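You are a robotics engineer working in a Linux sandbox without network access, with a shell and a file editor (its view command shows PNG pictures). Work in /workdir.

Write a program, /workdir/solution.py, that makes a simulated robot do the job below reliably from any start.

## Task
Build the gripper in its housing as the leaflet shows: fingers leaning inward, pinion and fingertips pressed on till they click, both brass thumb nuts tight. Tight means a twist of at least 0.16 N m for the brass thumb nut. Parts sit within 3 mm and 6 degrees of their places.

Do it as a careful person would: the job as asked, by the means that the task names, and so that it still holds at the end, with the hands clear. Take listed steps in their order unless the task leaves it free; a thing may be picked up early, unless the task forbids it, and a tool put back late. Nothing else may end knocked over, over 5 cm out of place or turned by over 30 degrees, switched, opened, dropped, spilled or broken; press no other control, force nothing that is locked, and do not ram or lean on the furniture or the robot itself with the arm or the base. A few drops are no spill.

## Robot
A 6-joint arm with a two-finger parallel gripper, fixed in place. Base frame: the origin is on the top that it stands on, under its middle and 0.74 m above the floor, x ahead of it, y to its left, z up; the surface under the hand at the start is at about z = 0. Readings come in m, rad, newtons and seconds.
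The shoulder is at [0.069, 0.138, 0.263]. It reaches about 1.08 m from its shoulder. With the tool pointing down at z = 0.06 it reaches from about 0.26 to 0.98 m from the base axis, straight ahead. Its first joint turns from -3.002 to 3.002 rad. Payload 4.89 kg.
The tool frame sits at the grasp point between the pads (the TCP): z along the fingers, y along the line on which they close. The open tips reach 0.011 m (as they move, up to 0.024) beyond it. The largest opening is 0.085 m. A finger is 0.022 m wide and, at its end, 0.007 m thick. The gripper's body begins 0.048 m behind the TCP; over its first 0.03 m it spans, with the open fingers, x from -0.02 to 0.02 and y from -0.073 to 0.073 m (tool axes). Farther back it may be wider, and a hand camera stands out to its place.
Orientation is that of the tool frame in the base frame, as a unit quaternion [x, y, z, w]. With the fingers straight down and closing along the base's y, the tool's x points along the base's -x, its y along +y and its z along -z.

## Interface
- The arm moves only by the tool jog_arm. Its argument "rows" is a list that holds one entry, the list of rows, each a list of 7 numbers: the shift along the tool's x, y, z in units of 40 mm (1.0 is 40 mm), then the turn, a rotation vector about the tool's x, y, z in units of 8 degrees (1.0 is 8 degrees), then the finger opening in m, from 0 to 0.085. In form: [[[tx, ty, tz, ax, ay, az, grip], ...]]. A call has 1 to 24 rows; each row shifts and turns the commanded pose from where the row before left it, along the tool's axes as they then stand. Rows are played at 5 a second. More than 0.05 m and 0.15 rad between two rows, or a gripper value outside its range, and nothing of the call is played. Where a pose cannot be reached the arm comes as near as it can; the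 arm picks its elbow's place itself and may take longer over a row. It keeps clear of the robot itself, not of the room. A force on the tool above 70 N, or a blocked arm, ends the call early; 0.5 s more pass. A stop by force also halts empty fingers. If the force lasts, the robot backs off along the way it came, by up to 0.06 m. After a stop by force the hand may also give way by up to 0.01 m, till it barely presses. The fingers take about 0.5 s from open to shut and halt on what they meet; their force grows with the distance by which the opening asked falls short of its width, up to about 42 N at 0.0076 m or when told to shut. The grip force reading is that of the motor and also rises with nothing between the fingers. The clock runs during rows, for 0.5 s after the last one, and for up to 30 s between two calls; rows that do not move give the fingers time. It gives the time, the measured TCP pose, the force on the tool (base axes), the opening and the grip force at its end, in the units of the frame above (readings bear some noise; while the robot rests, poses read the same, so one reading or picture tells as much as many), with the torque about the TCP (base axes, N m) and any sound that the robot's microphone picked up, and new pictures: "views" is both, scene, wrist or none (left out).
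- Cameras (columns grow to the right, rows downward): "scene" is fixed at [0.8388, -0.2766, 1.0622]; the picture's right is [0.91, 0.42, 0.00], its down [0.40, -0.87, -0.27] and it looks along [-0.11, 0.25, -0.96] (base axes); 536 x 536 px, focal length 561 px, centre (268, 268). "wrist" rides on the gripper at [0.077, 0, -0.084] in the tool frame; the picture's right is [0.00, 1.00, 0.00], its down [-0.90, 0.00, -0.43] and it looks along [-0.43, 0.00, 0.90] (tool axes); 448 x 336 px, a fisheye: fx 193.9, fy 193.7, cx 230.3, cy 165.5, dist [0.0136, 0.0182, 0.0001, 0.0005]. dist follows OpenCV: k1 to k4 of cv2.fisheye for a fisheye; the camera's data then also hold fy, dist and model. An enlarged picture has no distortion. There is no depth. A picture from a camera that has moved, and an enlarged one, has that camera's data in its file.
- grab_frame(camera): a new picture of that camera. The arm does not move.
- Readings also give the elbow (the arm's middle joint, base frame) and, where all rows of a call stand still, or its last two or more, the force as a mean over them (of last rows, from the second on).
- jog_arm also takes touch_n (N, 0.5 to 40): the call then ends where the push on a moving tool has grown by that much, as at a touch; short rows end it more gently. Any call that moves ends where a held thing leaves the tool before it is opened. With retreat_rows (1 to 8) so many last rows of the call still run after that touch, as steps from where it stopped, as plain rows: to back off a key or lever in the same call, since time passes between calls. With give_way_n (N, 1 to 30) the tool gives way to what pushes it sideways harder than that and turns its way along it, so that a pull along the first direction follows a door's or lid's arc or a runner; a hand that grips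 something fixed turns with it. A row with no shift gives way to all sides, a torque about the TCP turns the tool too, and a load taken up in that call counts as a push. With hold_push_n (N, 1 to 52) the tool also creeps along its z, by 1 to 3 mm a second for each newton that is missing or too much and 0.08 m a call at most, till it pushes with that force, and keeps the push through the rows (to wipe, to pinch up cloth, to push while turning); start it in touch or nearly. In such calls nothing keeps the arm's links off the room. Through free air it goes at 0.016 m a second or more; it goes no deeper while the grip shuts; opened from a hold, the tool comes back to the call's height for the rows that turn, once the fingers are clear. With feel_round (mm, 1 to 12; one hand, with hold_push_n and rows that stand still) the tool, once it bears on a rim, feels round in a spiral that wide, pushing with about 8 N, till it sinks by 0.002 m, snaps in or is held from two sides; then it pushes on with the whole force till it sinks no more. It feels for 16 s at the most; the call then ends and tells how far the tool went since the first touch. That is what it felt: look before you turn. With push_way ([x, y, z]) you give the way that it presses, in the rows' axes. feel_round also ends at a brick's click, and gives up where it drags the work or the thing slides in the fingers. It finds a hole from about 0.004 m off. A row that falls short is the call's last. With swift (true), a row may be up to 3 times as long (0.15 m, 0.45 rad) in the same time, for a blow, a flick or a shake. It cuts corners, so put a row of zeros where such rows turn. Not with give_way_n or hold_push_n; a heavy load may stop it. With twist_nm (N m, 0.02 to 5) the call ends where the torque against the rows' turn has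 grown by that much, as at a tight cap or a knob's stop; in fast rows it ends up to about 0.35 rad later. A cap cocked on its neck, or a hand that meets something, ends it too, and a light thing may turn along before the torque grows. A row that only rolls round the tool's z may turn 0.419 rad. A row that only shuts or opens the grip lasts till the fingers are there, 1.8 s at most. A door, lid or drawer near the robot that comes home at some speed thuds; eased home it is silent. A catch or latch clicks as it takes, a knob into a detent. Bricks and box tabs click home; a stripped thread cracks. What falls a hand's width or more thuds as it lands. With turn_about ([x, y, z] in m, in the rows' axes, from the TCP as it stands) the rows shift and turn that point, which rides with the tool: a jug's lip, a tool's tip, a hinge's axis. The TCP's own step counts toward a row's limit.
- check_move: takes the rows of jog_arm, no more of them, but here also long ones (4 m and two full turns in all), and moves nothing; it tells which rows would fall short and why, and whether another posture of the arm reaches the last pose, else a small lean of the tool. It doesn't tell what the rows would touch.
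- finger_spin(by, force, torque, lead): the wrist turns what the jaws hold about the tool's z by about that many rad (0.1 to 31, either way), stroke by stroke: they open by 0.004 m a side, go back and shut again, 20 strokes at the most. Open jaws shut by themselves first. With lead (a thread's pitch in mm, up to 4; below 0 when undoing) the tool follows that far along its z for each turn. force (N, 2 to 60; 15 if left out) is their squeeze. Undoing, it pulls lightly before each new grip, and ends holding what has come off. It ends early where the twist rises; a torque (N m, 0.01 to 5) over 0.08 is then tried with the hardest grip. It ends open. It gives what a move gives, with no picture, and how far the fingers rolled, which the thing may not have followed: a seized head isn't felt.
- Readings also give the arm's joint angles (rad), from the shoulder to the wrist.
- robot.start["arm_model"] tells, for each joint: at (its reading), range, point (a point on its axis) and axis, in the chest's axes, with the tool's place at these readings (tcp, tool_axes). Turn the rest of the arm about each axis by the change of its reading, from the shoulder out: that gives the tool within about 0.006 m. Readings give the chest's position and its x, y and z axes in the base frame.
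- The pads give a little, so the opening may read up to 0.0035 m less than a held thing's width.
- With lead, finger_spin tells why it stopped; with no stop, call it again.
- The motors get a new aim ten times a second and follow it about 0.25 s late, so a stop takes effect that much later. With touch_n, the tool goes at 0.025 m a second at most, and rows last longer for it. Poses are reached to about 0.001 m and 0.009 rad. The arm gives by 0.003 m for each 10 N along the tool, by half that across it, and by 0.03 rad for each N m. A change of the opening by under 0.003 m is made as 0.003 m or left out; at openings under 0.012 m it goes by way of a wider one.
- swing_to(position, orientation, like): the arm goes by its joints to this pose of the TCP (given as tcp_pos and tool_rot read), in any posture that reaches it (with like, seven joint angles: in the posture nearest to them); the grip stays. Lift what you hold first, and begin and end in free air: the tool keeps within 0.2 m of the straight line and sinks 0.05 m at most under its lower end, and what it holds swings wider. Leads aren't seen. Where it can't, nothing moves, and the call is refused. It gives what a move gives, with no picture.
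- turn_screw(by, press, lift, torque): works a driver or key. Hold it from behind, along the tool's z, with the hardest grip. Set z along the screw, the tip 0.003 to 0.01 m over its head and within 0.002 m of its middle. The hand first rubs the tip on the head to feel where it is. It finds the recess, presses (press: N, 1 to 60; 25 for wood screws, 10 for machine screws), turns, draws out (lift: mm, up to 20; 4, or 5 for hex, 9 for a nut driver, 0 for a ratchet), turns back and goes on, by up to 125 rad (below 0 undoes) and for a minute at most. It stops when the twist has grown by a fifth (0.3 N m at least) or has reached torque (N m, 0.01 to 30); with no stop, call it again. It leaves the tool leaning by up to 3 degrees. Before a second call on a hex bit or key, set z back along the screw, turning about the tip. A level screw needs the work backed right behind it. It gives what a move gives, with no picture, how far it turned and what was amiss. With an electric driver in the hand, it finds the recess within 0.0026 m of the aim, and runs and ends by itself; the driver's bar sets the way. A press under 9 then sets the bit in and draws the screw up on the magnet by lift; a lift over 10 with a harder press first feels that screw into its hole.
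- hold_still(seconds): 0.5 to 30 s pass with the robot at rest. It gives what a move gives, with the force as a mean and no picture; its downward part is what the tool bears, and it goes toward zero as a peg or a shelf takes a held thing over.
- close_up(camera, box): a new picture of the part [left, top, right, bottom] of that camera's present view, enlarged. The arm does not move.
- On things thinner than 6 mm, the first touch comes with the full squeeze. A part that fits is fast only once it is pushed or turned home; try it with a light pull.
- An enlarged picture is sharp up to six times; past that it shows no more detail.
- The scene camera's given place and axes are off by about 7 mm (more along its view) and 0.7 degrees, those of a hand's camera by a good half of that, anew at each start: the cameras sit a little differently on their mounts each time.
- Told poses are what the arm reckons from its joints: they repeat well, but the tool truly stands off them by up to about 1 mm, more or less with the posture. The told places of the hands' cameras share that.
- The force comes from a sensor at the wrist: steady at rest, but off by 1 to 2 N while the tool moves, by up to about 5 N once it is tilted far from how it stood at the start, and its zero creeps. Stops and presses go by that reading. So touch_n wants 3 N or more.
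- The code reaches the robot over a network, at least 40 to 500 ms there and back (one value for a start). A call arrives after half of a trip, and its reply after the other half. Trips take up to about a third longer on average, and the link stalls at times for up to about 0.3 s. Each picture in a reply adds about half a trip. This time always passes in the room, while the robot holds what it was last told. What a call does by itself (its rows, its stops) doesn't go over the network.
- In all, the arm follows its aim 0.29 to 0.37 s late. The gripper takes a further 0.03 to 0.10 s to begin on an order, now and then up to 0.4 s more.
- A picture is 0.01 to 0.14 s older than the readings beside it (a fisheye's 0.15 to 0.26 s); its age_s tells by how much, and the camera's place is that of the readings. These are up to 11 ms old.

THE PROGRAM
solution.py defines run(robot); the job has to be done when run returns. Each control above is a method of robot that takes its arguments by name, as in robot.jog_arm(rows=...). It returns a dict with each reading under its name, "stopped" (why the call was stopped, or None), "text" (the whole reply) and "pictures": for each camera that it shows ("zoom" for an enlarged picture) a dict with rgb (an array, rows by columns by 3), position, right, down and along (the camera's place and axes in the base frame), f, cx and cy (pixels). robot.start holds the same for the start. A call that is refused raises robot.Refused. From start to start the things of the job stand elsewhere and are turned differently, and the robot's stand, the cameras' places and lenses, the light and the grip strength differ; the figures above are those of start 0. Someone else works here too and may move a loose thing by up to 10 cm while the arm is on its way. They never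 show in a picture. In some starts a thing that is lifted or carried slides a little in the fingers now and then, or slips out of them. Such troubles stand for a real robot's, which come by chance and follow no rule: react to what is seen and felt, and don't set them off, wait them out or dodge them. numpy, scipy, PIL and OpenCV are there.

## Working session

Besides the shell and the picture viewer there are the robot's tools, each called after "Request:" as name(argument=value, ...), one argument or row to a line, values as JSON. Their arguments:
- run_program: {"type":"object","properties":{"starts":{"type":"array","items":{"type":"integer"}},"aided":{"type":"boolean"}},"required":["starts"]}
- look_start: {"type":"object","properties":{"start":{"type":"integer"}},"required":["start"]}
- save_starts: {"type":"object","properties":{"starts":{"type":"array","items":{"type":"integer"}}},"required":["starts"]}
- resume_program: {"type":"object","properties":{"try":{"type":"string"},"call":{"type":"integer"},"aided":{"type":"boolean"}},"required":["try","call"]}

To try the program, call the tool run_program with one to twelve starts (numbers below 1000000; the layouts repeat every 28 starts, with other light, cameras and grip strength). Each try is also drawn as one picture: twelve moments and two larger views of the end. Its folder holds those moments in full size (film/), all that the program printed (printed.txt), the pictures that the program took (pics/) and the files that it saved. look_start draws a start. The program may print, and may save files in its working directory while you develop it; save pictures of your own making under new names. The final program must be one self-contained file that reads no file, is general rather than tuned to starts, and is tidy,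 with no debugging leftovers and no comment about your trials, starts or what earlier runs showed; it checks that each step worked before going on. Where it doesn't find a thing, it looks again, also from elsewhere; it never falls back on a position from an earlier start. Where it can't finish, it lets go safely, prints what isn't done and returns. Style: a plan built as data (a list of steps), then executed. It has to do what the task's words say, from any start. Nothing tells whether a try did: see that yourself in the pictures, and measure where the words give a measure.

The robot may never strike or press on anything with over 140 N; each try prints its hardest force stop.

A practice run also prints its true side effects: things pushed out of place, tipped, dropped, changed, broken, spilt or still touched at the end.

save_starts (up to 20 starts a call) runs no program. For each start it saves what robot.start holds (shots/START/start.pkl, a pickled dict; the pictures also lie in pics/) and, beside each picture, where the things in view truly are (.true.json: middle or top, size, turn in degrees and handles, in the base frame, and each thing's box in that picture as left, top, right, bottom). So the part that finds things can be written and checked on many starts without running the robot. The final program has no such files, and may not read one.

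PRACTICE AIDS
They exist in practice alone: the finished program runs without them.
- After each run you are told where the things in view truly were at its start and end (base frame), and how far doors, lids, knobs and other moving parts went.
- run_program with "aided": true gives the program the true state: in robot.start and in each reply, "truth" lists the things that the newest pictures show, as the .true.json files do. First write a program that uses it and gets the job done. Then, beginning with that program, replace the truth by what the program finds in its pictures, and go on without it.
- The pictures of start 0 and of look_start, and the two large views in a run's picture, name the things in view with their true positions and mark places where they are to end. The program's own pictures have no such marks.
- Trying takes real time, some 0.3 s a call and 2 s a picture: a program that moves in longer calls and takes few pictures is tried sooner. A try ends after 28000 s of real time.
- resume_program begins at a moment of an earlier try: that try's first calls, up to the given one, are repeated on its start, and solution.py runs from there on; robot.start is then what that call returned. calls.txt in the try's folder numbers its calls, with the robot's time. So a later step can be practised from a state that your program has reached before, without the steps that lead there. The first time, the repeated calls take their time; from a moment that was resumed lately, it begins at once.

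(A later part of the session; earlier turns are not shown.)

```bash
cd /workdir && cat src/00_head.py src/10_shapes.py src/20_kinds.py
```

```text
"""Builds the rack-and-pinion gripper of the leaflet in its housing.

Every part is known as a shape. The shapes are fitted to the edges in the
pictures: on the table, in the fingers and once put in. The job is a list of
steps (PLAN); each step fetches a part, puts it in and checks the result.
Lengths are in metres, except in the shape tables, which are in millimetres.
"""
from contextlib import suppress
from copy import copy
from dataclasses import dataclass, replace
from functools import cached_property, lru_cache
from itertools import groupby, product

import cv2
import numpy as np
from numpy.linalg import inv, norm
from scipy.spatial import ConvexHull, KDTree
from scipy.spatial.transform import Rotation

MM = 0.001
DEG = np.pi / 180
EX, EY, EZ = np.eye(3)


class Trouble(Exception):
    """Something did not go as it should."""


# ---------------------------------------------------------------- frames

def frame(shift=(0, 0, 0), turn=(0, 0, 0)):
    """A pose as a 4 x 4 matrix, from a shift and a rotation vector."""
    pose = np.eye(4)
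    pose[:3, :3] = cv2.Rodrigues(np.array(turn, float))[0]
    pose[:3, 3] = shift
    return pose


def axes_frame(x, y, z, origin):
    pose = np.eye(4)
    pose[:3] = np.column_stack([x, y, z, origin])
    return pose


def spin(angle):
    return frame(turn=(0, 0, angle))


def raised(pose, height):
    return frame((0, 0, height)) @ pose


def apply(pose, points):
    return np.asarray(points) @ pose[:3, :3].T + pose[:3, 3]


def turn_of(pose):
    return Rotation.from_matrix(pose[:3, :3]).as_rotvec()


def unit(vector):
    return vector / (norm(vector, axis=-1, keepdims=True) + 1e-12)


def cross(a, b):
    return np.array([a[1] * b[2] - a[2] * b[1], a[2] * b[0] - a[0] * b[2], a[0] * b[1] - a[1] * b[0]])


def swing(start, end):
    """The shortest rotation vector that takes one direction to another."""
    axis = cross(start, end)
    angle = np.arctan2(norm(axis), start @ end)
    return angle * (unit(axis) if norm(axis) > 1e-9 else EY)


def apart(a, b):
    """The distance and the angle between two poses."""
    return norm(a[:3, 3] - b[:3, 3]), norm(turn_of(inv(a) @ b))


def part_way(start, end, share):
    step = inv(start) @ end
    return start @ frame(share * step[:3, 3], share * turn_of(step))


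def nudged(pose, pivot, change):
    """The pose shifted by change[:3] and turned by change[3:] about the pivot."""
    return frame(pivot + change[:3], change[3:6]) @ frame(-pivot) @ pose


# ---------------------------------------------------------------- shapes

def rect(x0, x1, y0, y1, z):
    return [(x0, y0, z), (x1, y0, z), (x1, y1, z), (x0, y1, z)]


def box(x0, x1, y0, y1, z0, z1):
    return rect(x0, x1, y0, y1, z0) + rect(x0, x1, y0, y1, z1)


def ring(radius, z, y=0.0, sides=20):
    angles = np.arange(sides) * 2 * np.pi / sides
    return [(radius * np.cos(a), y + radius * np.sin(a), z) for a in angles]


def rod(radius, z0, z1, y=0.0, sides=20):
    return ring(radius, z0, y, sides) + ring(radius, z1, y, sides)


def rounded(corners, radius):
    """The solid that balls of this radius span when set at the corners."""
    ball = unit(np.array([p for p in product((-1, 0, 1), repeat=3) if any(p)], float))
    return (np.array(corners, float)[:, None] + radius * ball).reshape(-1, 3)


def loop(points, normal):
    """Lines round the points, drawn on a face with this normal."""
    return [(a, b, normal) for a, b in zip(points, points[1:] + points[:1])]


def belt(x0, x1, y0, y1, z):
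    """Lines round the four sides of a box."""
    sides = zip(loop(rect(x0, x1, y0, y1, z), None), (-EY, EX, EY, -EX))
    return [(a, b, normal) for (a, b, _), normal in sides]


class Solid:
    """A union of convex pieces, each given by its corners in millimetres."""

    def __init__(self, pieces):
        self.hulls = [ConvexHull(np.array(piece, float) * MM) for piece in pieces]
        planes = [np.unique(hull.equations.round(7), axis=0) for hull in self.hulls]
        self.planes = np.vstack(planes)
        self.first_plane = np.cumsum([0] + [len(p) for p in planes[:-1]])
        self.pieces = [hull.points[hull.vertices] for hull in self.hulls]
        self.corners = np.vstack(self.pieces)
        self.middle = (self.corners.min(0) + self.corners.max(0)) / 2
        self.radius = norm(self.corners - self.middle, axis=1).max()

    def distance(self, points):
        """How far the points lie outside (a lower bound); below zero inside."""
        heights = self.planes[:, :3] @ points.T + self.planes[:, 3:]
        return np.min([piece.max(0) for piece in np.split(heights, self.first_plane[1:])], axis=0)

    def hides(self, eye, points, margin=-0.15 * MM):
        """Whether the solid, grown by the margin, lies between the eye and each point."""
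        rays = points - eye
        hidden = norm(np.cross(unit(rays), self.middle - eye), axis=1) < self.radius + abs(margin)
        if hidden.any():
            rate = rays[hidden] @ self.planes[:, :3].T
            rate[abs(rate) < 1e-12] = 1e-12
            crossing = (margin - self.planes[:, :3] @ eye - self.planes[:, 3]) / rate
            enter = np.maximum.reduceat(np.where(rate < 0, crossing, 0), self.first_plane, axis=1)
            leave = np.minimum.reduceat(np.where(rate > 0, crossing, 1), self.first_plane, axis=1)
            hidden[hidden] = (np.maximum(enter, 0) < np.minimum(leave, 1)).any(1)
        return hidden


class Shape(Solid):
    """A solid with lines drawn on it.

    It keeps points along its edges, to be matched with pictures, and points
    on its skin, to read its colour and to keep the hand clear of it.
    """

    def __init__(self, pieces, lines=(), spacing=0.8):
        super().__init__(pieces)
        self.mass_centre = np.average([piece.mean(0) for piece in self.pieces], 0,
                                      [hull.volume for hull in self.hulls])
        self._sample_edges(lines, spacing * MM)
        self._sample_skin(4 * spacing * MM)

    def _sample_edges(self, lines, spacing):
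        edges = [(np.array(a) * MM, np.array(b) * MM, n, n) for a, b, n in lines]
        for hull in self.hulls:
            normals = hull.equations[:, :3]
            for (face, corner), other in np.ndenumerate(hull.neighbors):
                if face < other and normals[face] @ normals[other] < 0.9999:
                    ends = hull.points[np.delete(hull.simplices[face], corner)]
                    edges.append((*ends, normals[face], normals[other]))
        samples = []
        for a, b, left, right in edges:
            count = round(norm(b - a) / spacing)
            samples += [(a + (b - a) * (i + 0.5) / count, unit(b - a), left, right)
                        for i in range(count)]
        points, along, left, right = np.array(samples, float).transpose(1, 0, 2)
        bend = (left * right).sum(1)
        drawn = bend > 0.9999
        outer = np.ones(len(points), bool)
        for own, other in ((left, right), (right, left)):
            onto_face = unit(own * bend[:, None] - other)
            outer &= self.distance(points + 0.1 * MM * (own + onto_face)) > 0
        keep = outer | drawn
        self.points, self.along = points[keep], along[keep]
        self.left, self.right = left[keep], right[keep]
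        self.sharp = (drawn | (bend < 0.65))[keep]

    def _sample_skin(self, spacing):
        random = np.random.default_rng(0)
        points, normals = [], []
        for hull in self.hulls:
            faces = hull.points[hull.simplices]
            areas = norm(np.cross(faces[:, 1] - faces[:, 0], faces[:, 2] - faces[:, 0]), axis=1)
            chosen = random.choice(len(faces), int(hull.area / spacing ** 2) + 1, p=areas / areas.sum())
            weights = random.dirichlet(np.ones(3), len(chosen))
            points.append(np.einsum("nk,nkd->nd", weights, faces[chosen]))
            normals.append(hull.equations[chosen, :3])
        points, normals = np.vstack(points), np.vstack(normals)
        outer = self.distance(points + 0.1 * MM * normals) > 0
        self.skin, self.skin_normals = points[outer], normals[outer]
        outline = np.vstack([self.corners, self.points])
        _, distinct = np.unique(np.round(outline / spacing), axis=0, return_index=True)
        self.cloud = np.vstack([self.skin, outline[distinct]])

    def edges_seen(self, eye, most=2000):
        """The indices of the edge points that show from this eye (in the shape's frame)."""
        rays = eye - self.points
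        left, right = (rays * self.left).sum(1) > 0, (rays * self.right).sum(1) > 0
        end_on = abs((unit(rays) * self.along).sum(1)) > 0.88
        facing = np.flatnonzero(((left != right) | (left & self.sharp)) & ~end_on)
        facing = facing[::len(facing) // most + 1]
        return facing[~self.hides(eye, self.points[facing])]

    def skin_seen(self, eye):
        facing = self.skin[(unit(eye - self.skin) * self.skin_normals).sum(1) > 0.2]
        return facing[~self.hides(eye, facing)]


def housing_shape():
    """Origin on the table under the pinion's axis; the servo's pocket lies toward +x."""
    pieces = [box(-46.1, -10.4, -10.3, 10.3, 27.3, 46.7), box(30.4, 46.1, -10.3, 10.3, 27.3, 46.7),
              box(-10.4, 30.4, -10.3, 10.3, 27.3, 32.2), rod(45.3, 0, 6, sides=36)]
    for s in (1, -1):
        pieces += [box(-75.9, 75.9, s * 31.8, s * 34.9, 27.3, 80.1),
                   box(-75.9, 75.9, s * 16.6, s * 31.8, 27.3, 70.3),
                   box(s * 46.1, s * 75.9, -16.6, 16.6, 27.3, 70.3),
                   box(-46.1, 46.1, s * 10.3, s * 16.6, 27.3, 46.7),
                   box(-13.8, 13.8, s * 34.9, s * 56.8, 63.1, 80.1),
                   rod(3, 80.1, 90.6, s * 46, 12) + ring(2.1, 92.6, s * 46, 12)]
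    return Shape(pieces, spacing=1.2)


def servo_shape():
    outline = (-9.9, 29.9, -9.8, 9.8)
    pieces = [box(*outline, 0.2, 35.7), rod(3, 37.9, 42.6) + ring(2.25, 44)]
    return Shape(pieces, belt(*outline, 10) + belt(*outline, 26.4))


def pinion_shape():
    """Eighteen teeth, with a gap on the x axis and so a tooth on the y axis."""
    flank = ((15.1, 1.75), (18.1, 1.3), (19.85, 0.53))
    tooth = [(x, s * y, z) for x, y in flank for s in (1, -1) for z in (0, 9)]
    teeth = [apply(spin((10 + 20 * i) * DEG), tooth) for i in range(18)]
    return Shape([rod(15.6, 0, 9, sides=36)] + teeth, loop(ring(3.3, 9), EZ) + loop(ring(3.3, 0), -EZ))


def rack_shape():
    """Origin under the post; the toothed bar runs along +x."""
    pieces = [box(-8, 75, -30.9, -20.5, 0, 8.1), box(-8, 8, -20.5, 10, 0, 8.1),
              box(-6, 6, -5, 5, 8.1, 30.1) + rect(-4.9, 4.9, -3.9, 3.9, 32.2)]
    flank = ((2.27, -20.5), (0.72, -16.2))
    for x in 12.15 + 2 * np.pi * np.arange(10):
        pieces.append([(x + s * half, y, z) for half, y in flank for s in (1, -1) for z in (0, 8.1)])
    return Shape(pieces)


def cover_shape():
    corner = [(15.8 + 10.1 * np.cos(a), 46.8 + 10.1 * np.sin(a)) for a in np.linspace(0, np.pi / 2, 5)]
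    plate = [(i * x, j * y, z) for x, y in corner for i in (1, -1) for j in (1, -1) for z in (0, 5)]
    holes = [line for y in (46, -46) for z, normal in ((5, EZ), (0, -EZ))
             for line in loop(ring(3.75, z, y), normal)]
    return Shape([plate, box(-12.7, 12.7, -7.8, 7.8, 5, 17.1)], holes)


def nut_shape():
    bore = loop(ring(3.3, 13.1), EZ) + loop(ring(3.3, 0), -EZ)
    return Shape([rod(10.85, 4.1, 13.1, sides=32), rod(7.7, 0, 4.1)], bore)


def finger_shape():
    """Origin at the mouth of the socket; the finger leans toward +x."""
    foot, knee = (rect(-9.15, 9.15, -8.35, 8.35, z) for z in (1.2, 26))
    head = rect(2.7, 17.1, -8.35, 8.35, 55) + [(17.1, -8.35, 44.5), (17.1, 8.35, 44.5)]
    pieces = [rounded(foot + knee, 1.2), rounded(knee + head, 1.2),
              box(6.1, 14.1, -5, 5, 56.2, 63.2) + rect(7.1, 13.1, -4, 4, 64.1)]
    return Shape(pieces, loop(rect(-6.4, 6.4, -5.4, 5.4, 0), -EZ))


def tip_shape():
    """Origin at the mouth of the socket; both x faces are ribbed."""
    ribs = [((s * 8.25, -6.5, z), (s * 8.25, 6.5, z), s * EX) for s in (1, -1) for z in (12.5, 16, 19.5)]
    pieces = [box(-7.7, 7.7, -9.2, 9.2, 0, 8.8), rounded(box(-6.6, 6.6, -7.9, 7.9, 10.5, 21.3), 1.6)]
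    return Shape(pieces, loop(rect(-4.6, 4.6, -5.5, 5.5, 0), -EZ) + ribs)


def leaflet_shape():
    """Origin at the middle of its lower edge; it leans back toward +y, with a ruled frame on its face."""
    up = unit(np.array([0, 134, 265.0]))
    rules = [((-201, v), (201, v)) for v in (7, 93.5, 180, 266)]
    rules += [((u, 7 if u % 201 == 0 else 93.5), (u, 266)) for u in (-201, -100.5, 0, 100.5, 201)]
    lines = [(*(u * EX + v * up for u, v in rule), np.cross(EX, up)) for rule in rules]
    return Shape([rect(-210, 210, 0, 1, 0) + rect(-210, 210, 134, 135, 265)], lines, spacing=3)


@dataclass(eq=False)
class Kind:
    """A kind of part: its shape and colour, and where it can be gripped."""

    name: str
    shape: Shape
    colour: str
    grips: list = ()        # for putting it in: (centre in mm, closing axis, width in mm)
    spare_grips: list = ()  # more of them, only for moving it to a better place
    fold: int = 1           # it looks the same this many times in a turn about its z
    usual: int = 1          # it comes in one of its first so many rests
    flip: float = None      # the height of its middle in mm, if it is the same upside down

    def __post_init__(self):
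        self.twins = [spin(2 * np.pi * i / self.fold) for i in range(self.fold)]
        if self.flip:
            self.twins += [twin @ frame((0, 0, 2 * self.flip * MM), np.pi * EX) for twin in self.twins]
        self.rests = self._rests()

    def _rests(self):
        """The poses in which it can lie on the table, centred on the origin; upright first."""
        hull = ConvexHull(self.shape.corners)
        downs, rests = [], []
        for down in [-EZ, *np.unique(hull.equations[:, :3].round(4), axis=0)]:
            pose = frame(turn=swing(unit(down), -EZ))
            corners = apply(pose, hull.points)
            feet = corners[corners[:, 2] < corners[:, 2].min() + 0.15 * MM, :2]
            base = cv2.convexHull((feet / MM).astype(np.float32))
            weight = apply(pose, self.shape.mass_centre)[:2] / MM
            known = any(twin[:3, :3] @ down @ other > 0.99 for other in downs for twin in self.twins)
            if not known and (not rests or cv2.pointPolygonTest(base, weight.tolist(), True) > 0.4):
                downs.append(down)
                lift = -corners[:, 2].min() if rests else 0
                rests.append(frame((*-apply(pose, self.shape.middle)[:2], lift)) @ pose)
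        return rests


@dataclass(eq=False)
class Thing:
    kind: Kind
    pose: np.ndarray
    support: float = 1.0

    @property
    def body(self):
        return self.kind.shape, self.pose

    @property
    def middle(self):
        return apply(self.pose, self.kind.shape.middle)

    @property
    def upright(self):
        return max((self.pose @ twin)[2, 2] for twin in self.kind.twins) > 0.985


def by_corners(centre, length, width, other=EX):
    """The two grips across the corners of a block that is so long along the other axis, and so wide along y."""
    return [(centre, unit(EY + side * other), (length + width) / np.sqrt(2)) for side in (1, -1)]


HOUSING = Kind("housing", housing_shape(), "dark")
LEAFLET = Kind("leaflet", leaflet_shape(), "grey")
SERVO = Kind("servo", servo_shape(), "dark", [((10, 0, 31), EX, 40)],
             [((10, 0, 27), EY, 20), ((10, 0, 18), EY, 20), *by_corners((10, 0, 27), 40, 20)])
PINION = Kind("pinion", pinion_shape(), "yellow", [((0, 0, 4.5), EX, 39.2)], [((0, 0, 4.5), EZ, 9)], 18, flip=4.5)
RACK = Kind("rack", rack_shape(), "grey", [((0, 0, 19), EX, 12), ((0, 0, 19), EY, 10)],
            [((45, -23.5, 4), EY, 14.7), *by_corners((0, 0, 19), 12, 10)])
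COVER = Kind("cover plate", cover_shape(), "grey", [((0, 0, 11), EY, 15.6), ((0, 0, 11), EX, 25)],
             [*by_corners((0, 0, 11), 25, 15.6), ((0, 0, 2.4), EX, 51.6)], 2)
NUT = Kind("thumb nut", nut_shape(), "brass", [((0, 0, 10), EX, 21.7)], [], 32)
FINGER = Kind("finger", finger_shape(), "orange", [((7, 0, 44), EY, 19.2)],
              [((0, 0, 16), EX, 20.4), ((10, 0, 59.5), EX, 8), ((10, 0, 59.5), EY, 10),
               *by_corners((10, 0, 59.5), 8, 10)])
TIP = Kind("fingertip", tip_shape(), "teal", [((0, 0, 14), EY, 19), ((0, 0, 14), EX, 16.4)],
           [((0, 0, 11.5), EZ, 23), *by_corners((0, 0, 11.5), 22, 18, EZ)], 2, usual=2)
ROLLER = Kind("roller of the next kit", Shape([rod(6.5, 0, 16)], loop(ring(3.3, 16), EZ)), "brass", fold=20)

# The bench, in the housing's frame: the wall behind it, and the room of the next kit and its leaflet.
WALL = 0.37
NEXT_KIT = Shape([box(405, 600, -180, 150, 0, 22), rect(390, 850, 150, 151, 0) + rect(390, 850, 284, 285, 265)],
                 spacing=4)
STAND = Shape([box(-160, 190, -130, 130, 0, 100), np.add(rod(65, 100, 340), (60, 0, 0))], spacing=5)
```

```bash
cd /workdir && cat src/30_vision.py
```

```text
# ---------------------------------------------------------------- pictures

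def camera_pose(picture):
    pose = axes_frame(picture["right"], picture["down"], picture["along"], picture["position"])
    return frame(pose[:3, 3], turn_of(pose))


def hidden(eye, points, bodies):
    """Which points lie behind one of the bodies (shape, pose)."""
    behind = np.zeros(len(points), bool)
    for shape, pose in bodies:
        back = inv(pose)
        behind |= shape.hides(apply(back, eye), apply(back, points), 0.5 * MM)
    return behind


class View:
    """An undistorted picture, its camera, and the bodies (shape, pose) that may be in the way."""

    def __init__(self, rgb, camera, focal, centre, blockers=()):
        self.rgb, self.camera, self.focal = rgb, camera, focal
        self.centre = np.array(centre, float) - 0.5
        self.eye = camera[:3, 3]
        self.blockers = list(blockers)
        self.smooth = cv2.GaussianBlur(rgb.astype(np.float32), (0, 0), 0.8)

    def pixels(self, points):
        local = (points - self.eye) @ self.camera[:3, :3]
        return self.centre + self.focal * local[..., :2] / np.maximum(local[..., 2:], 1e-3)

    def point_at(self, pixel, height):
        """The point at this height that the pixel shows."""
        ray = self.camera[:3, :3] @ [*(pixel - self.centre), self.focal]
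        return self.eye + ray * (height - self.eye[2]) / min(ray[2], -1e-3)

    def pixel_size(self, point):
        return (point - self.eye) @ self.camera[:3, 2] / self.focal

    def shows(self, points):
        """Which points are in the picture and not behind a blocker."""
        pixels = self.pixels(points)
        shown = ((pixels > 3) & (pixels < np.array(self.rgb.shape[1::-1]) - 4)).all(1)
        return shown & ~hidden(self.eye, points, self.blockers)

    def among(self, bodies):
        """The same picture, with more bodies that may be in the way."""
        view = copy(self)
        view.blockers = self.blockers + bodies
        return view

    def moved(self, shift):
        """The same picture, as if taken from a camera that is moved so."""
        return View(self.rgb, shift @ self.camera, self.focal, self.centre + 0.5, self.blockers)

    def outline(self, shape, pose, chosen):
        """The pixels of these edge points, and the edges' normals there."""
        pixels = self.pixels(apply(pose, shape.points[chosen]))
        ahead = self.pixels(apply(pose, shape.points[chosen] + 0.1 * MM * shape.along[chosen]))
        return pixels, unit(ahead - pixels)[:, ::-1] * (1, -1)

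    def read(self, pixels, image=None):
        pixels = np.asarray(pixels, np.float32).reshape(len(pixels), -1, 2)
        return cv2.remap(self.smooth if image is None else image, pixels, None,
                         cv2.INTER_LINEAR, borderMode=cv2.BORDER_REPLICATE)

    def find_edges(self, pixels, normals, reach):
        """How far along each normal the likeliest edge lies, and a weight for it."""
        steps = np.arange(-np.ceil(reach) - 2, np.ceil(reach) + 3)
        lines = pixels[:, None] + normals[:, None] * steps[:, None]
        along = normals[:, None, ::-1] * (1, -1)
        profile = sum(self.read(lines + along * side) for side in (-1.5, 0, 1.5)) / 3
        slope = norm(profile[:, 2:] - profile[:, :-2], axis=2) / 2
        before, here, after = slope[:, :-2], slope[:, 1:-1], slope[:, 2:]
        steps = steps[2:-2]
        merit = (here >= before) * (here >= after) * np.sqrt(here) * np.exp(-(steps / reach) ** 2)
        best = np.arange(len(pixels)), merit.argmax(1)
        curve = np.minimum(before[best] - 2 * here[best] + after[best], -1e-6)
        offsets = steps[best[1]] + np.clip((before[best] - after[best]) / (2 * curve), -0.5, 0.5)
        return offsets, (merit[best] > 0) * np.clip((here[best] - 1.5) / 6, 0, 1)

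    @cached_property
    def grain(self):
        """The edges' directions as complex numbers of doubled angle, up to 1 in size."""
        dx, dy = (cv2.Sobel(self.smooth, -1, *order, scale=1 / 8) for order in ((1, 0), (0, 1)))
        xx, xy, yy = (cv2.GaussianBlur((a * b).sum(2), (0, 0), 1)
                      for a, b in ((dx, dx), (dx, dy), (dy, dy)))
        return (xx - yy + 2j * xy) / (xx + yy + 4 * np.median(xx + yy) + 25)

    def overhead(self, point, half_width, step):
        """The surroundings of a point, as if the camera looked straight down."""
        size = 2 * int(half_width / step) + 1
        focal = (self.eye[2] - point[2]) / step
        camera = axes_frame(EX, -EY, -EZ, self.eye)
        grid = np.mgrid[:size, :size].transpose(2, 1, 0) - size // 2
        places = point + step * grid @ np.array([EX, -EY])
        blur = 0.4 * step / self.pixel_size(point)
        rgb = self.read(self.pixels(places), cv2.GaussianBlur(self.rgb, (0, 0), blur))
        return View(rgb, camera, focal, size / 2 - (point - self.eye)[:2] * (1, -1) / step)

    @cached_property
    def colours(self):
        """For each colour of the parts, which pixels may be of it."""
        hue, depth, light = cv2.cvtColor(self.smooth, cv2.COLOR_RGB2HSV).transpose(2, 0, 1)
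        hue = (hue + 20) % 360 - 20
        ground = np.percentile(light, 70)
        vivid = (depth > 0.4) & (light > 25)
        yellow = ((depth > 0.3) | ((depth > 0.1) & (light > 235))) & (light > 25) & (hue > 31) & (hue < 70)
        glare = light > max(235, (ground + 255) / 2)
        return {"orange": vivid & (hue > 9) & (hue < 31),
                "yellow": yellow,
                "brass": yellow | glare,
                "teal": vivid & (hue > 150) & (hue < 195),
                "dark": ((light < 0.65 * ground) & (depth < 0.55)) | (vivid & (hue < 9)),
                "grey": (depth < 0.33) & (light > 0.3 * ground)}

    def cover_mask(self, bodies, margin):
        """The pixels that the bodies cover, grown by so many pixels."""
        mask = np.zeros(self.rgb.shape[:2], np.uint8)
        for shape, pose in bodies:
            for piece in shape.pieces:
                pixels = np.clip(self.pixels(apply(pose, piece)), -5000, 5000)
                cv2.fillConvexPoly(mask, cv2.convexHull(pixels.round().astype(np.int32)), 1)
        return cv2.dilate(mask, np.ones((2 * margin + 1,) * 2, np.uint8)) > 0


def edges_in(view, shape, pose):
    chosen = shape.edges_seen(apply(inv(pose), view.eye))
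    return chosen[view.shows(apply(pose, shape.points[chosen]))]


def fit_edges(shape, views, place, spread, reach, rounds=8):
    """Find the numbers x for which the shape at place(x, view) lies on the views' edges.

    Each number is expected within its spread of zero; reach is how far off
    the edges may be at first.
    """
    spread = np.array(spread, float)
    x = np.zeros(len(spread))
    for reach in np.geomspace(reach, 0.4 * MM, rounds):
        slopes, misses, weights, scales = [], [], [], []
        for view in views:
            pose = place(x * spread, view)
            chosen = edges_in(view, shape, pose)
            if len(chosen) < 10:
                continue
            pixels, normals = view.outline(shape, pose, chosen)
            span = max(2.0, reach / view.pixel_size(apply(pose, shape.middle)))
            miss, weight = view.find_edges(pixels, normals, span)
            moved = [view.pixels(apply(place((x + 0.01 * step) * spread, view), shape.points[chosen]))
                     for step in np.eye(len(x))]
            slopes.append(((np.array(moved) - pixels) * normals).sum(2).T / 0.01)
            misses.append(miss)
            weights.append(0.2 * weight)
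            scales.append(np.full(len(miss), span / 3))
        if not slopes:
            break
        slope, miss, weight, scale = map(np.concatenate, (slopes, misses, weights, scales))
        change = np.zeros(len(x))
        for _ in range(5):
            trusted = slope.T * weight / (1 + ((slope @ change - miss) / scale) ** 2) ** 2
            change = np.linalg.solve(trusted @ slope + np.eye(len(x)), trusted @ miss - x)
        x += change
    return x * spread


def fit_pose(shape, views, pose, spread, reach, axes=np.eye(4), swell=0.1 * MM):
    """The pose, refined; the spread holds three shifts and three turns in the given axes.

    The shape may seem larger or smaller by about the swell, so that its size tells little of its distance.
    """
    pivot, basis = apply(pose, shape.middle), axes[:3, :3]

    def place(x, _):
        grown = frame(-x[6] * shape.middle) @ np.diag([1 + x[6]] * 3 + [1])
        return nudged(pose, pivot, np.r_[basis @ x[:3], basis @ x[3:6]]) @ grown

    x = fit_edges(shape, views, place, (*spread, swell / shape.radius), reach)
    return place(np.r_[x[:6], 0], None)


def counter_grain(pixels, normals, blur):
    """The conjugate of the grain that these edges would give in a picture with this much blur."""
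    tree = KDTree(pixels)
    pairs = tree.sparse_distance_matrix(tree, 2.5 * blur, output_type="ndarray")
    weights = np.exp(-0.5 * (pairs["v"] / blur) ** 2)
    sums = np.zeros(len(pixels), np.complex64)
    np.add.at(sums, pairs["i"], (weights * (normals @ (1, -1j))[pairs["j"]] ** 2).astype(np.complex64))
    return sums / np.bincount(pairs["i"], weights).astype(np.float32)


def support(view, shape, pose):
    """The share of a shape's edges that the picture bears out."""
    facing = shape.edges_seen(apply(inv(pose), view.eye), 900)
    chosen = facing[view.shows(apply(pose, shape.points[facing]))]
    if len(chosen) < 20:
        return 0.0
    pixels, normals = view.outline(shape, pose, chosen)
    slack = max(0.8, 0.3 * MM / view.pixel_size(apply(pose, shape.middle)))
    miss, weight = view.find_edges(pixels, normals, 2 * slack)
    columns, rows = pixels.round().astype(int).T
    wanted = counter_grain(pixels, normals, 1.6)
    aligned = (abs(np.angle(view.grain[rows, columns] * wanted)) < 50 * DEG) | (abs(wanted) < 0.3)
    on_edge = (abs(miss) < slack) & (weight > 0) & aligned
    return on_edge.mean() * min(1.0, len(chosen) / len(facing) / 0.4)


def likeness(view, kind, pose):
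    """How well edges and colour bear out a part on the table, from 0 to 1."""
    skin = apply(pose, kind.shape.skin_seen(apply(inv(pose), view.eye)))
    columns, rows = view.pixels(skin[view.shows(skin)]).round().astype(int).T
    coloured = view.colours[kind.colour][rows, columns].sum() / max(1, len(rows))
    return support(view, kind.shape, pose) * min(1.0, coloured / 0.7)


ON_TABLE = (10 * MM, 10 * MM, 0.05 * MM, 1e-5, 1e-5, 10 * DEG)


def guesses_for(view, kind, rest, near, radius, sweep):
    """The poses of this rest, within the radius of a point, that go best with the picture's grain."""
    shape = kind.shape
    step = (shape.radius + 0.022) / 65
    shifts = int(radius / step) + 1
    middle = near + apply(rest, shape.middle)[2] * EZ
    slant = norm(middle - view.eye) / (view.eye[2] - middle[2])
    top = view.overhead(middle, radius + 1.15 * slant * shape.radius + 3 * step, step)
    windows = np.lib.stride_tricks.sliding_window_view(top.grain.astype(np.complex64), (2 * shifts + 1,) * 2)
    fold = kind.fold if abs(rest[2, 2]) > 0.99 else 1
    half = min(sweep, np.pi / fold)
    found = []
    for yaw in np.linspace(-half, half, int(half * shape.radius / step / 1.25) + 2)[:-1]:
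        pose = frame(near, yaw * EZ) @ rest
        chosen = shape.edges_seen(apply(inv(pose), view.eye), 170 + 30 * fold)
        pixels, normals = top.outline(shape, pose, chosen)
        columns, rows = np.clip(pixels.round().astype(int) - shifts, 0, len(windows) - 1).T
        wanted = counter_grain(pixels, normals, 1.6 * max(1, view.pixel_size(middle) / step))
        scores = np.tensordot(wanted, windows[rows, columns], 1).real / abs(wanted).sum()
        row, column = np.unravel_index(scores.argmax(), scores.shape)
        found.append((scores.max(), frame((step * (column - shifts), step * (shifts - row), 0)) @ pose))
    least = max(0.12, 0.75 * max(score for score, _ in found))
    peaks = [(score, pose) for i, (score, pose) in enumerate(found)
             if score >= max(least, found[i - 1][0], found[(i + 1) % len(found)][0])]
    peaks.sort(key=lambda peak: -peak[0])
    return [fit_pose(shape, [view], pose, ON_TABLE, 2.5 * step) for _, pose in peaks[:4]]


def match(view, kind, near, radius, rests, sweep=np.pi):
    """The likeliest part of this kind on the table within the radius of a point; odd rests count for less."""
    things = [Thing(kind, pose, likeness(view, kind, pose) * (1 if i < kind.usual else 0.9))
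              for i, rest in enumerate(rests) for pose in guesses_for(view, kind, rest, near, radius, sweep)]
    return max(things, key=lambda thing: thing.support, default=Thing(kind, frame(near), 0.0))


def clusters(evidence, width, least, most=12):
    """The pixels round which the evidence is thickest, in windows of this width."""
    evidence = evidence.astype(np.float32)
    width = max(3, int(width))
    for _ in range(most):
        density = cv2.blur(evidence, (width, width), borderType=cv2.BORDER_CONSTANT)
        if density.max() < least:
            return
        row, column = np.unravel_index(density.argmax(), density.shape)
        top, left = max(0, row - width // 2), max(0, column - width // 2)
        window = evidence[top:row + width // 2 + 1, left:column + width // 2 + 1]
        yield np.argwhere(window).mean(0)[::-1] + (left, top)
        window[:] = 0


def spots_for(view, kind, table):
    """Points on the table that may hold such a part: its colour, near edges of several directions."""
    scale = view.pixel_size(view.point_at(view.centre, table))
    window = (int(0.016 / scale) | 1,) * 2
    free = ~view.cover_mask(view.blockers, 4)
    grain = view.grain * (abs(view.grain) > 0.35) * free
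    channels = cv2.blur(np.dstack([abs(grain), grain.real, grain.imag]), window)
    busy = (channels[..., 0] - norm(channels[..., 1:], axis=2) > 0.06).astype(np.uint8)
    evidence = view.colours[kind.colour] & free & (cv2.dilate(busy, np.ones(window)) > 0)
    height = kind.shape.middle[2]
    for pixel in clusters(evidence, 2 * kind.shape.radius / scale, 0.08):
        yield view.point_at(pixel, table + height) - height * EZ


def find_housing(view):
    """The likeliest housing among the dark things on a light ground."""
    width = 0.11 / view.pixel_size(view.point_at(view.centre, 0))
    light = view.smooth.max(2)
    ground = cv2.morphologyEx(light, cv2.MORPH_CLOSE, np.ones((int(width),) * 2, np.uint8))
    spots = (view.point_at(pixel, 0.06) * (1, 1, 0) for pixel in clusters(light < 0.65 * ground, width, 0.3, 6))
    return max((match(view, HOUSING, spot, 0.04, HOUSING.rests[:1]) for spot in spots),
               key=lambda thing: thing.support, default=Thing(HOUSING, frame(), 0.0))


def find_leaflet(view, housing):
    """The likeliest leaflet behind a housing in this pose."""
    facing = spin(turn_of(housing)[2]) @ LEAFLET.rests[0]
    return match(view, LEAFLET, apply(housing, (0, 0.24, 0)), 0.1, [facing], 25 * DEG)


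def fit_housing_and_mount(views, housing):
    """The housing's pose and the error of the camera's mount, from pictures taken all round it."""
    pivot = apply(housing, HOUSING.shape.middle)

    def place(x, view):
        return view.camera @ inv(frame(x[6:9], x[9:])) @ inv(view.camera) @ nudged(housing, pivot, x[:6])

    spread = (5 * MM, 5 * MM, 0.3 * MM, 0.03 * DEG, 0.03 * DEG, 2 * DEG, *[4 * MM] * 3, *[0.5 * DEG] * 3)
    x = fit_edges(HOUSING.shape, views, place, spread, 8 * MM, 14)
    if np.median([support(view, HOUSING.shape, place(x, view)) for view in views]) < 0.4:
        raise Trouble("the pictures of the housing do not agree")
    return nudged(housing, pivot, x[:6]), frame(x[6:9], x[9:])
```

```bash
cd /workdir && cat src/40_body.py src/50_arm.py src/60_room.py src/65_grips.py
```

```text
# ---------------------------------------------------------------- the robot's body

SHOULDER = np.array([0.06, 0, 0.263])
UPPER_ARM, FOREARM, SIDESTEP, WRIST_LINK, HAND_LENGTH = 0.425, 0.392, 0.134, 0.1, 0.242
UPPER_ARM_SIDESTEP = 0.158
LINK_RADII = np.linspace([0.06, 0.06, 0.06, 0.05, 0.05, 0.05], [0.06, 0.06, 0.05, 0.05, 0.05, 0.045], 7).ravel()
ROLL_LIMIT = 2.95
WIDEST = 0.085


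def finger_reach(opening):
    """How far beyond the TCP the fingers end; they swing forward as they close."""
    return (np.sqrt(57 ** 2 - (opening / MM / 2 - 6) ** 2) - 32.8) * MM


@lru_cache
def hand_solid(opening_mm, camera=True):
    """Pads, their backings, knuckles, links, body and camera, in the tool frame."""
    end = finger_reach(opening_mm * MM) / MM
    pieces = [box(-38, 38, -38, 38, -180, -86), box(-20, 20, -38, 38, -86, -50), box(-57, -32, -15, 15, -125, -86)]
    if camera:
        pieces.append(box(38, 99, -15, 15, -125, -86))
    for s in (1, -1):
        face, back, knuckle = (s * (opening_mm / 2 + y) for y in (0, 6.5, 33))
        pieces += [box(-11, 11, face, back, end - 37.5, end - 2.5) + rect(-8.5, 8.5, face, back, end),
                   box(-7.5, 7.5, back, back + s * 6.5, end - 39, end - 14)
                   + rect(-7.5, 7.5, back, back + s * 4, end - 6),
                   box(-14, 14, face, knuckle, end - 60, end - 38) + rect(-14, 14, s * 20, s * 71, -70),
                   rect(-19.5, 19.5, face, face + s * 13, end - 40) + rect(-19.5, 19.5, 0, s * 25, -60),
                   box(-14, 14, 0, s * 71, -93, -66)]
    return Solid(pieces)


def wrist_axes(position, along):
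    """For a TCP and the tool's z: the axes of the elbow and of the middle wrist joint."""
    x, y, _ = position - HAND_LENGTH * along - SHOULDER
    heading = np.arctan2(y, x) - np.arcsin(min(1.0, SIDESTEP / np.hypot(x, y)))
    elbow_axis = np.array([-np.sin(heading), np.cos(heading), 0])
    return elbow_axis, unit(cross(along, elbow_axis))


def rolled(position, along, roll):
    """The tool's pose with its last joint at this angle."""
    _, outward = wrist_axes(position, along)
    return axes_frame(-outward, cross(outward, along), along, position) @ spin(roll)


def roll_of(tool):
    _, outward = wrist_axes(tool[:3, 3], tool[:3, 2])
    return np.arctan2(outward @ tool[:3, 1], -outward @ tool[:3, 0])


def tilt_of(pose):
    """The angle between a pose's z and the vertical, whichever way it points."""
    return np.arccos(min(1.0, abs(pose[2, 2])))


def arm_points(tool):
    """The centres of balls (LINK_RADII) that fill the arm's links, or None where it cannot hold the tool so."""
    elbow_axis, outward = wrist_axes(tool[:3, 3], tool[:3, 2])
    wrist = tool[:3, 3] - HAND_LENGTH * tool[:3, 2]
    bend = wrist - WRIST_LINK * outward
    span = bend - SIDESTEP * elbow_axis - SHOULDER
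    length = norm(span)
    if not 0.2 < length < UPPER_ARM + FOREARM - 0.005 or abs(roll_of(tool)) > ROLL_LIMIT:
        return None
    ahead = (UPPER_ARM ** 2 - FOREARM ** 2 + length ** 2) / (2 * length)
    elbow = SHOULDER + (ahead * span + np.sqrt(UPPER_ARM ** 2 - ahead ** 2) * cross(span, elbow_axis)) / length
    aside = UPPER_ARM_SIDESTEP * elbow_axis
    chain = np.array([SHOULDER + aside, elbow + aside, elbow, SHOULDER + span, bend, wrist,
                      wrist + 0.06 * tool[:3, 2]])
    return np.linspace(chain[:-1], chain[1:], 7).reshape(-1, 3)


def line(start, end, step=0.035, turn=0.13):
    """Poses on the straight way between two, with the last joint kept within its range."""
    rolls, lean = (roll_of(start), roll_of(end)), swing(start[:3, 2], end[:3, 2])
    distance, angle = apart(start, end)
    if abs(rolls[1] - rolls[0]) > 1:
        angle = max(angle, abs(rolls[1] - rolls[0]))
    for count in range(int(max(distance / step, angle / turn)) + 1, 200, 2):
        poses = [rolled(start[:3, 3] + share * (end - start)[:3, 3],
                        frame(turn=share * lean)[:3, :3] @ start[:3, 2],
                        rolls[0] + share * (rolls[1] - rolls[0]))
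                 for share in np.linspace(0, 1, count + 1)]
        if all(apart(a, b)[1] < 0.145 for a, b in zip(poses, poses[1:])):
            break
    return poses[1:]


# ---------------------------------------------------------------- the arm and its cameras

class Arm:
    """Moves the tool, works the fingers and takes pictures.

    `aim` is the pose that the arm was told, `tool` the pose that it has.
    """

    def __init__(self, robot):
        self.robot = robot
        self.lens = robot.start["pictures"]["wrist"]
        self.opening = min(WIDEST, robot.start["finger_gap"])
        self.note(robot.start)
        self.aim = self.tool
        self.told_mount = inv(self.tool) @ camera_pose(self.lens)
        self.mount_error = np.eye(4)
        self.pictures = 1
        self.clicked = False

    @property
    def mount(self):
        return self.told_mount @ self.mount_error

    def note(self, reply):
        self.tool = frame(reply["tcp_pos"], Rotation.from_quat(reply["tool_rot"]).as_rotvec())
        self.gap = reply["finger_gap"]
        self.force = np.array(reply["force"])

    def call(self, control, **arguments):
        try:
            reply = getattr(self.robot, control)(**arguments)
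        except self.robot.Refused as refusal:
            raise Trouble(f"{control} was refused: {refusal}") from None
        self.note(reply)
        self.clicked |= any(sound in str(reply.get("heard")) for sound in ("snap", "click"))
        return reply

    def follow(self, poses, rest=0, **guards):
        """Aim at the poses in turn and rest for some rows; tells why it stopped early, if it did."""
        aims = [self.aim, *poses]
        steps = [inv(a) @ b for a, b in zip(aims, poses)] + rest * [np.eye(4)]
        rows = [np.r_[step[:3, 3] / 0.04, turn_of(step) / (8 * DEG), self.opening].tolist() for step in steps]
        stopped = None
        while rows and not stopped:
            stopped = self.call("jog_arm", rows=[rows[:24]], **guards)["stopped"]
            del rows[:24]
        distance, angle = apart(aims[-1], self.tool)
        self.aim = self.tool if stopped or distance > 2.5 * MM or angle > 1.2 * DEG else aims[-1]
        return stopped

    def move(self, *tools, rest=0, step=0.035, **guards):
        """Go straight through some poses nearby, allowing for how far the tool stands off its aim."""
        aims = [self.aim, *(tool @ inv(self.tool) @ self.aim for tool in tools)]
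        return self.follow([pose for a, b in zip(aims, aims[1:]) for pose in line(a, b, step)], rest, **guards)

    def rise(self, height, **options):
        return self.move(raised(self.tool, height), **options)

    def set_fingers(self, opening):
        self.opening = float(np.clip(opening, 0, WIDEST))
        self.follow([], rest=3)

    def scene_view(self):
        picture = self.robot.grab_frame(camera="scene")["pictures"]["scene"]
        return View(picture["rgb"], camera_pose(picture), picture["f"], (picture["cx"], picture["cy"]))

    def wrist_view(self, point, radius):
        """An enlarged picture of the ball round a point, from where the hand stands."""
        lens, size = self.lens, np.array(self.lens["rgb"].shape[1::-1])
        local = apply(inv(self.tool @ self.mount), point)
        off_axis = np.arctan2(norm(local[:2]), local[2])
        bent = off_axis * np.polyval([*lens["dist"][::-1], 1], off_axis ** 2)
        half = np.clip(lens["f"] * np.arctan(radius / norm(local)), size[0] / 12, size[1] / 2.4)
        centre = np.clip((lens["cx"], lens["cy"]) + lens["f"] * bent * unit(local[:2]), half, size - half)
        window = np.r_[centre - half, centre + half].round().astype(int).tolist()
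        picture = self.robot.close_up(camera="wrist", box=window)["pictures"]["zoom"]
        self.steady_by(camera_pose(picture))
        return View(picture["rgb"], self.tool @ self.mount, picture["f"], (picture["cx"], picture["cy"]),
                    [(hand_solid(round(self.gap / MM), camera=False), self.tool)])

    def steady_by(self, camera):
        """The camera's told place is steadier than the tool's, so take the tool's from it."""
        self.pictures += 1
        self.told_mount = part_way(self.told_mount, inv(self.tool) @ camera, 1 / self.pictures)
        self.tool = camera @ inv(self.told_mount)


# ---------------------------------------------------------------- keeping clear

HOVER = 0.05        # the hand waits this high over a part
CRUISE = 0.075      # on long ways it passes over the tallest part, wherever that may be


class Room:
    """The bench and the bodies (shape, pose) on it, for telling where the arm may go.

    Barred are the tool's poses that it could not get to, although they seemed free.
    """

    def __init__(self, housing, bodies, barred=()):
        self.housing, self.table, self.barred = housing, housing[2, 3], barred
        self.margin = 0.0
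        self.backward = unit(housing[:3, 1] * (1, 1, 0))
        # A robot that stands close to the wall may come as near to it as its own shoulder must.
        self.wall = max(self.backward @ housing[:3, 3] + WALL,
                        self.backward @ SHOULDER + UPPER_ARM_SIDESTEP + LINK_RADII[0] + MM)
        self.bodies = [*bodies, (NEXT_KIT, housing), (STAND, np.eye(4))]
        self.points = np.vstack([apply(pose, shape.cloud) for shape, pose in self.bodies])
        self.owners = np.repeat(range(len(self.bodies)), [len(shape.cloud) for shape, _ in self.bodies])
        self.tree = KDTree(self.points)

    def with_margin(self, margin):
        """The same room, in which the hand wants so much more space, and more still when it leans."""
        room = copy(self)
        room.margin = margin
        return room

    def gap_to(self, solid, pose, doubt=0.0):
        """The free space round a solid, up to 3 cm, less the doubt for each metre behind its origin."""
        near = self.tree.query_ball_point(apply(pose, solid.middle), solid.radius + 0.03)
        local = apply(inv(pose), self.points[near])
        local = local[((local > solid.corners.min(0) - 0.04) & (local < solid.corners.max(0) + 0.04)).all(1)]
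        gap = np.min(solid.distance(local) - doubt * np.maximum(-local[:, 2], 0), initial=0.03)
        if 0 < gap < 0.012:
            corners = apply(pose, solid.corners)
            distances, nearest = self.tree.query(corners, distance_upper_bound=0.012)
            for owner in np.unique(self.owners[nearest[distances < 0.012]]):
                shape, place = self.bodies[owner]
                gap = min(gap, shape.distance(apply(inv(place), corners)).min())
        return gap

    def height_of(self, solid, pose, doubt=0.0):
        heights = apply(pose, solid.corners)[:, 2] - doubt * np.maximum(-solid.corners[:, 2], 0)
        return heights.min() - self.table

    def wall_gap(self, tool):
        links = arm_points(tool)
        if links is None:
            return -1.0
        hand = apply(tool, hand_solid(round(WIDEST / MM)).corners)
        return self.wall - max((links @ self.backward + LINK_RADII).max(), (hand @ self.backward).max() + 0.01)

    def clearance(self, tool, opening, load=None, least_wall_gap=0.0):
        """The least free space round the arm, the hand and its load; below zero where it cannot go."""
        if self.wall_gap(tool) < least_wall_gap:
            return -1.0
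        links, hand = arm_points(tool), hand_solid(round(opening / MM))
        links_free = np.minimum(self.tree.query(links, distance_upper_bound=0.1)[0], links[:, 2] - self.table)
        gaps = [(links_free - LINK_RADII).min() - 0.01, self.height_of(hand, tool, 0.06),
                self.gap_to(hand, tool, 0.06) - self.margin * (1 + 2 * tilt_of(tool))]
        if load:
            gaps += [gap(load.kind.shape, tool @ load.pose) for gap in (self.gap_to, self.height_of)]
        return min(gaps)

    def clear_down_to(self, tool, openings):
        """The least free space round the hand as it comes straight down to this pose."""
        least = np.inf
        for height, opening in product((0, HOVER, HOVER / 2), openings):
            least = min(least, self.clearance(raised(tool, height), opening))
            if least < 0:
                break
        return least

    def plain_route(self, start, goal, opening, load):
        """The lowest clear way up, across and down, as poses; None where there is none."""
        wall_gap = np.clip(self.wall_gap(start), -0.03, 0)

        def clear(poses, needed):
            return all(self.clearance(pose, opening, load, wall_gap) >= needed for pose in poses)

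        at_ends = min(self.clearance(end, opening, load, wall_gap) for end in (start, goal))
        least = np.clip(at_ends - MM, -5 * MM, 15 * MM)
        lowest = max(start[2, 3], goal[2, 3])
        if apart(start, goal)[0] > 0.08:
            hanging = apply(start @ load.pose, load.kind.shape.corners)[:, 2].min() if load else start[2, 3] - 0.025
            lowest = max(lowest, self.table + CRUISE + start[2, 3] - hanging)
        for across, height in product(sorted({15 * MM, least})[::-1], np.arange(lowest, max(lowest, 0.4) + 0.01, 0.02)):
            corners = [start, *(within_reach(raised(end, height - end[2, 3])) for end in (start, goal)), goal]
            legs = [line(a, b) if max(apart(a, b)) > 1e-4 else [] for a, b in zip(corners, corners[1:])]
            if clear(legs[1], across) and clear(legs[0] + legs[2], least):
                return [pose for leg in legs for pose in leg + leg[-1:]]
        return None

    def route(self, start, goal, opening, load=None):
        """A clear way, if need be by first stretching the arm out ahead."""
        poses = self.plain_route(start, goal, opening, load)
        if poses is not None:
            return poses
        elbow_axis, _ = wrist_axes(start[:3, 3], start[:3, 2])
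        ahead = 0.5 * cross(elbow_axis, EZ) + SIDESTEP * elbow_axis + 0.08 * EZ
        for turn in sorted(np.arange(-40, 41, 2) * DEG, key=abs):
            via = rolled(SHOULDER + apply(spin(turn), ahead), -EZ, roll_of(start))
            first = self.plain_route(start, via, opening, load)
            second = first and self.plain_route(via, goal, opening, load)
            if second:
                return first + second
        return None


def within_reach(tool):
    """The pose, drawn in toward the shoulder as far as the arm needs."""
    inward = unit((SHOULDER - tool[:3, 3]) * (1, 1, 0))
    nearer = (frame(shift * inward) @ tool for shift in np.arange(0, 0.2, 0.01))
    return next((pose for pose in nearer if arm_points(pose) is not None), tool)


# ---------------------------------------------------------------- choosing grips

BITES = np.array([6, 4.5, 2.5, 1, -0.5, -2]) * MM     # how far past a grip's centre the fingers may end
TILTS = np.array([0, 15, -15, 25, -25, 35, -35, 45, -45, 55, -55]) * DEG
STAGES = [(x, y, 0) for x in np.arange(-0.33, 0.34, 0.03) for y in np.arange(-0.3, 0.04, 0.03)]
LEAST_GAP = 1.2 * MM
MARGINS = (1.6 * MM, 0.6 * MM, 0)


@dataclass
class Grip:
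    """A way to hold a part; the hold is the part's pose in the tool frame."""

    hold: np.ndarray
    width: float
    wide: float     # the opening with which the hand comes down over the part
    cost: float

    def tool_for(self, pose):
        return pose @ inv(self.hold)

    @property
    def loose(self):
        return self.width + 5 * MM


def grips_on(thing, room, direct=False):
    """The grips with which the hand can take a part from where it lies."""
    kind = thing.kind
    places = [*kind.grips] if direct else [*kind.grips, *kind.spare_grips]
    twins = kind.twins[:kind.fold // 2 or 1:kind.fold // 32 + 1]
    for (rank, (centre, axis, width)), twin in product(enumerate(places), twins):
        pose, width = thing.pose @ twin, width * MM
        closing, centre = pose[:3, :3] @ axis, apply(pose, np.multiply(centre, MM))
        if abs(closing[2]) > 0.3:
            continue
        for tilt, side in product(TILTS[:1] if direct else TILTS, (closing, -closing)):
            along = apply(frame(turn=tilt * closing), unit(closing * closing[2] - EZ))
            at_centre = axes_frame(cross(side, along), side, along, centre - finger_reach(width) * along)
            if arm_points(at_centre) is None:
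                continue
            cost = 0.3 * rank + abs(tilt) + 0.04 * roll_of(at_centre) ** 2
            for spare, bite in product((11 * MM, 6 * MM), BITES[:3] if direct else BITES):
                hold = inv(at_centre @ frame(bite * EZ)) @ thing.pose
                grip = Grip(hold, width, width + spare, cost - (0.05 * bite + 0.1 * spare) / MM)
                if can_take(thing, grip, room):
                    yield grip
                    if not direct:
                        break


def can_take(thing, grip, room):
    tool, hand = grip.tool_for(thing.pose), hand_solid(round(grip.loose / MM))
    if any(distance < 8 * MM and angle < 8 * DEG for distance, angle in (apart(tool, bad) for bad in room.barred)):
        return False
    if room.height_of(hand_solid(round(grip.width / MM)), tool) < 1.8 * MM:
        return False
    if room.clear_down_to(tool, [grip.wide]) < LEAST_GAP:
        return False
    return all(hand.distance(apply(inv(raised(tool, height)) @ thing.pose, thing.kind.shape.cloud)).min() > MM
               for height in (0, 0.01, 0.025))


def elbow_room(room, tool, opening):
    """A reward for free space round the hand."""
    return min(room.gap_to(hand_solid(round(opening / MM)), tool), 8 * MM) / (8 * MM)


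def best_seat(kind, grip, seat, room):
    """(Cost, pose) for the best of the like poses in which this grip can put the part on its seat."""
    options, room = [], room.with_margin(0)
    for twin in kind.twins[::kind.fold // 32 + 1]:
        tool = grip.tool_for(seat @ twin)
        if tool[2, 2] < -0.98 and room.clear_down_to(tool, [grip.loose]) > LEAST_GAP / 2:
            options.append((0.04 * roll_of(tool) ** 2 - elbow_room(room, tool, grip.loose), seat @ twin))
    return min(options, key=lambda option: option[0], default=None)


def direct_grip(thing, seat, room):
    """The best grip from straight above that takes a part from where it lies to its seat, or None."""
    if not thing.upright:
        return None
    options = []
    for grip in sorted(grips_on(thing, room, direct=True), key=lambda grip: grip.cost):
        seating = best_seat(thing.kind, grip, seat, room)
        if seating:
            options.append((grip.cost + seating[0] - elbow_room(room, grip.tool_for(thing.pose), grip.wide), grip))
        if len(options) == 6:
            break
    return min(options, key=lambda option: option[0], default=(0, None))[1]


def free_spots(room, near, radius):
    """A few spots on the table with room round them, in easy reach and near a point."""
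    spots = apply(room.housing, STAGES)
    free = np.min([room.tree.query(spots + height * EZ)[0] for height in (0.01, 0.06)], axis=0) - radius
    reach = norm((spots - SHOULDER)[:, :2], axis=1)
    costs = norm(spots - near, axis=1) + 2 * np.maximum(abs(reach - 0.62), 0.12) - 5 * np.minimum(free, 0.07)
    costs[free < 0.015] = np.inf
    chosen = []
    while len(chosen) < 5 and np.isfinite(costs.min()):
        chosen.append(spots[costs.argmin()])
        costs[norm(spots - chosen[-1], axis=1) < 0.07] = np.inf
    return chosen


def standing_for(kind, grip):
    """The pose at the origin, as near to upright as may be, in which this grip can set a part down."""
    poses = np.array(kind.rests)[:, None] @ kind.twins
    tools = grip.tool_for(poses)
    lowest = (tools[..., 2, :3] @ hand_solid(round(grip.width / MM)).corners.T).min(-1) + tools[..., 2, 3]
    usable = (abs(tools[..., 2, 1]) < 0.1) & (tools[..., 2, 2] < -np.cos(TILTS.max() + 3 * DEG)) & (lowest > 1.4 * MM)
    merit = np.where(usable, poses[..., 2, 2].round(1) - 0.01 * tools[..., 2, 2], -9)
    return poses[np.unravel_index(merit.argmax(), merit.shape)]


def is_handy(thing, seat, room):
    """Whether a part can go from there to its seat or, if it lies, be turned nearer to upright."""
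    if thing.upright:
        return direct_grip(thing, seat, room) is not None
    return any(standing_for(thing.kind, grip)[2, 2] > thing.pose[2, 2] + 0.15 for grip in grips_on(thing, room))


def places_for(kind, grip, spots, room):
    """The poses on these spots in which this grip can set a part down; the easiest come first."""
    standing = standing_for(kind, grip)
    for spot in spots:
        poses = [frame(spot, yaw * EZ) @ standing for yaw in np.arange(0, 360, 20) * DEG]
        tools = [grip.tool_for(pose) for pose in poses]
        costs = [0.1 * roll_of(tool) ** 2 - tool[:3, 2] @ unit((spot - SHOULDER) * (1, 1, 0)) for tool in tools]
        for i in np.argsort(costs):
            if room.clear_down_to(tools[i], [grip.width, grip.wide]) > LEAST_GAP:
                yield poses[i]


def relay(thing, seat, room):
    """A (grip, pose) that takes a part to a better place on the table, upright if it can be; or None."""
    kind = thing.kind
    spots = free_spots(room, thing.middle, kind.shape.radius)

    def cost(grip):
        standing = standing_for(kind, grip)
        steepest = max(tilt_of(grip.tool_for(pose)) for pose in (thing.pose, standing))
        return grip.cost + 2 * steepest - 5 * standing[2, 2] - elbow_room(room, grip.tool_for(thing.pose), grip.wide)

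    for grip in sorted(grips_on(thing, room), key=cost):
        for pose in places_for(kind, grip, spots, room):
            if is_handy(Thing(kind, pose), seat, room):
                return grip, pose
    return None


def next_move(thing, seat, room):
    """The grip for a part, and the pose in which to set it down again if it cannot go straight to its seat."""
    for wary in map(room.with_margin, MARGINS):
        grip = direct_grip(thing, seat, wary)
        move = (grip, None) if grip else relay(thing, seat, wary)
        if move:
            return move
    raise Trouble(f"the hand cannot get at the {thing.kind.name}")
```

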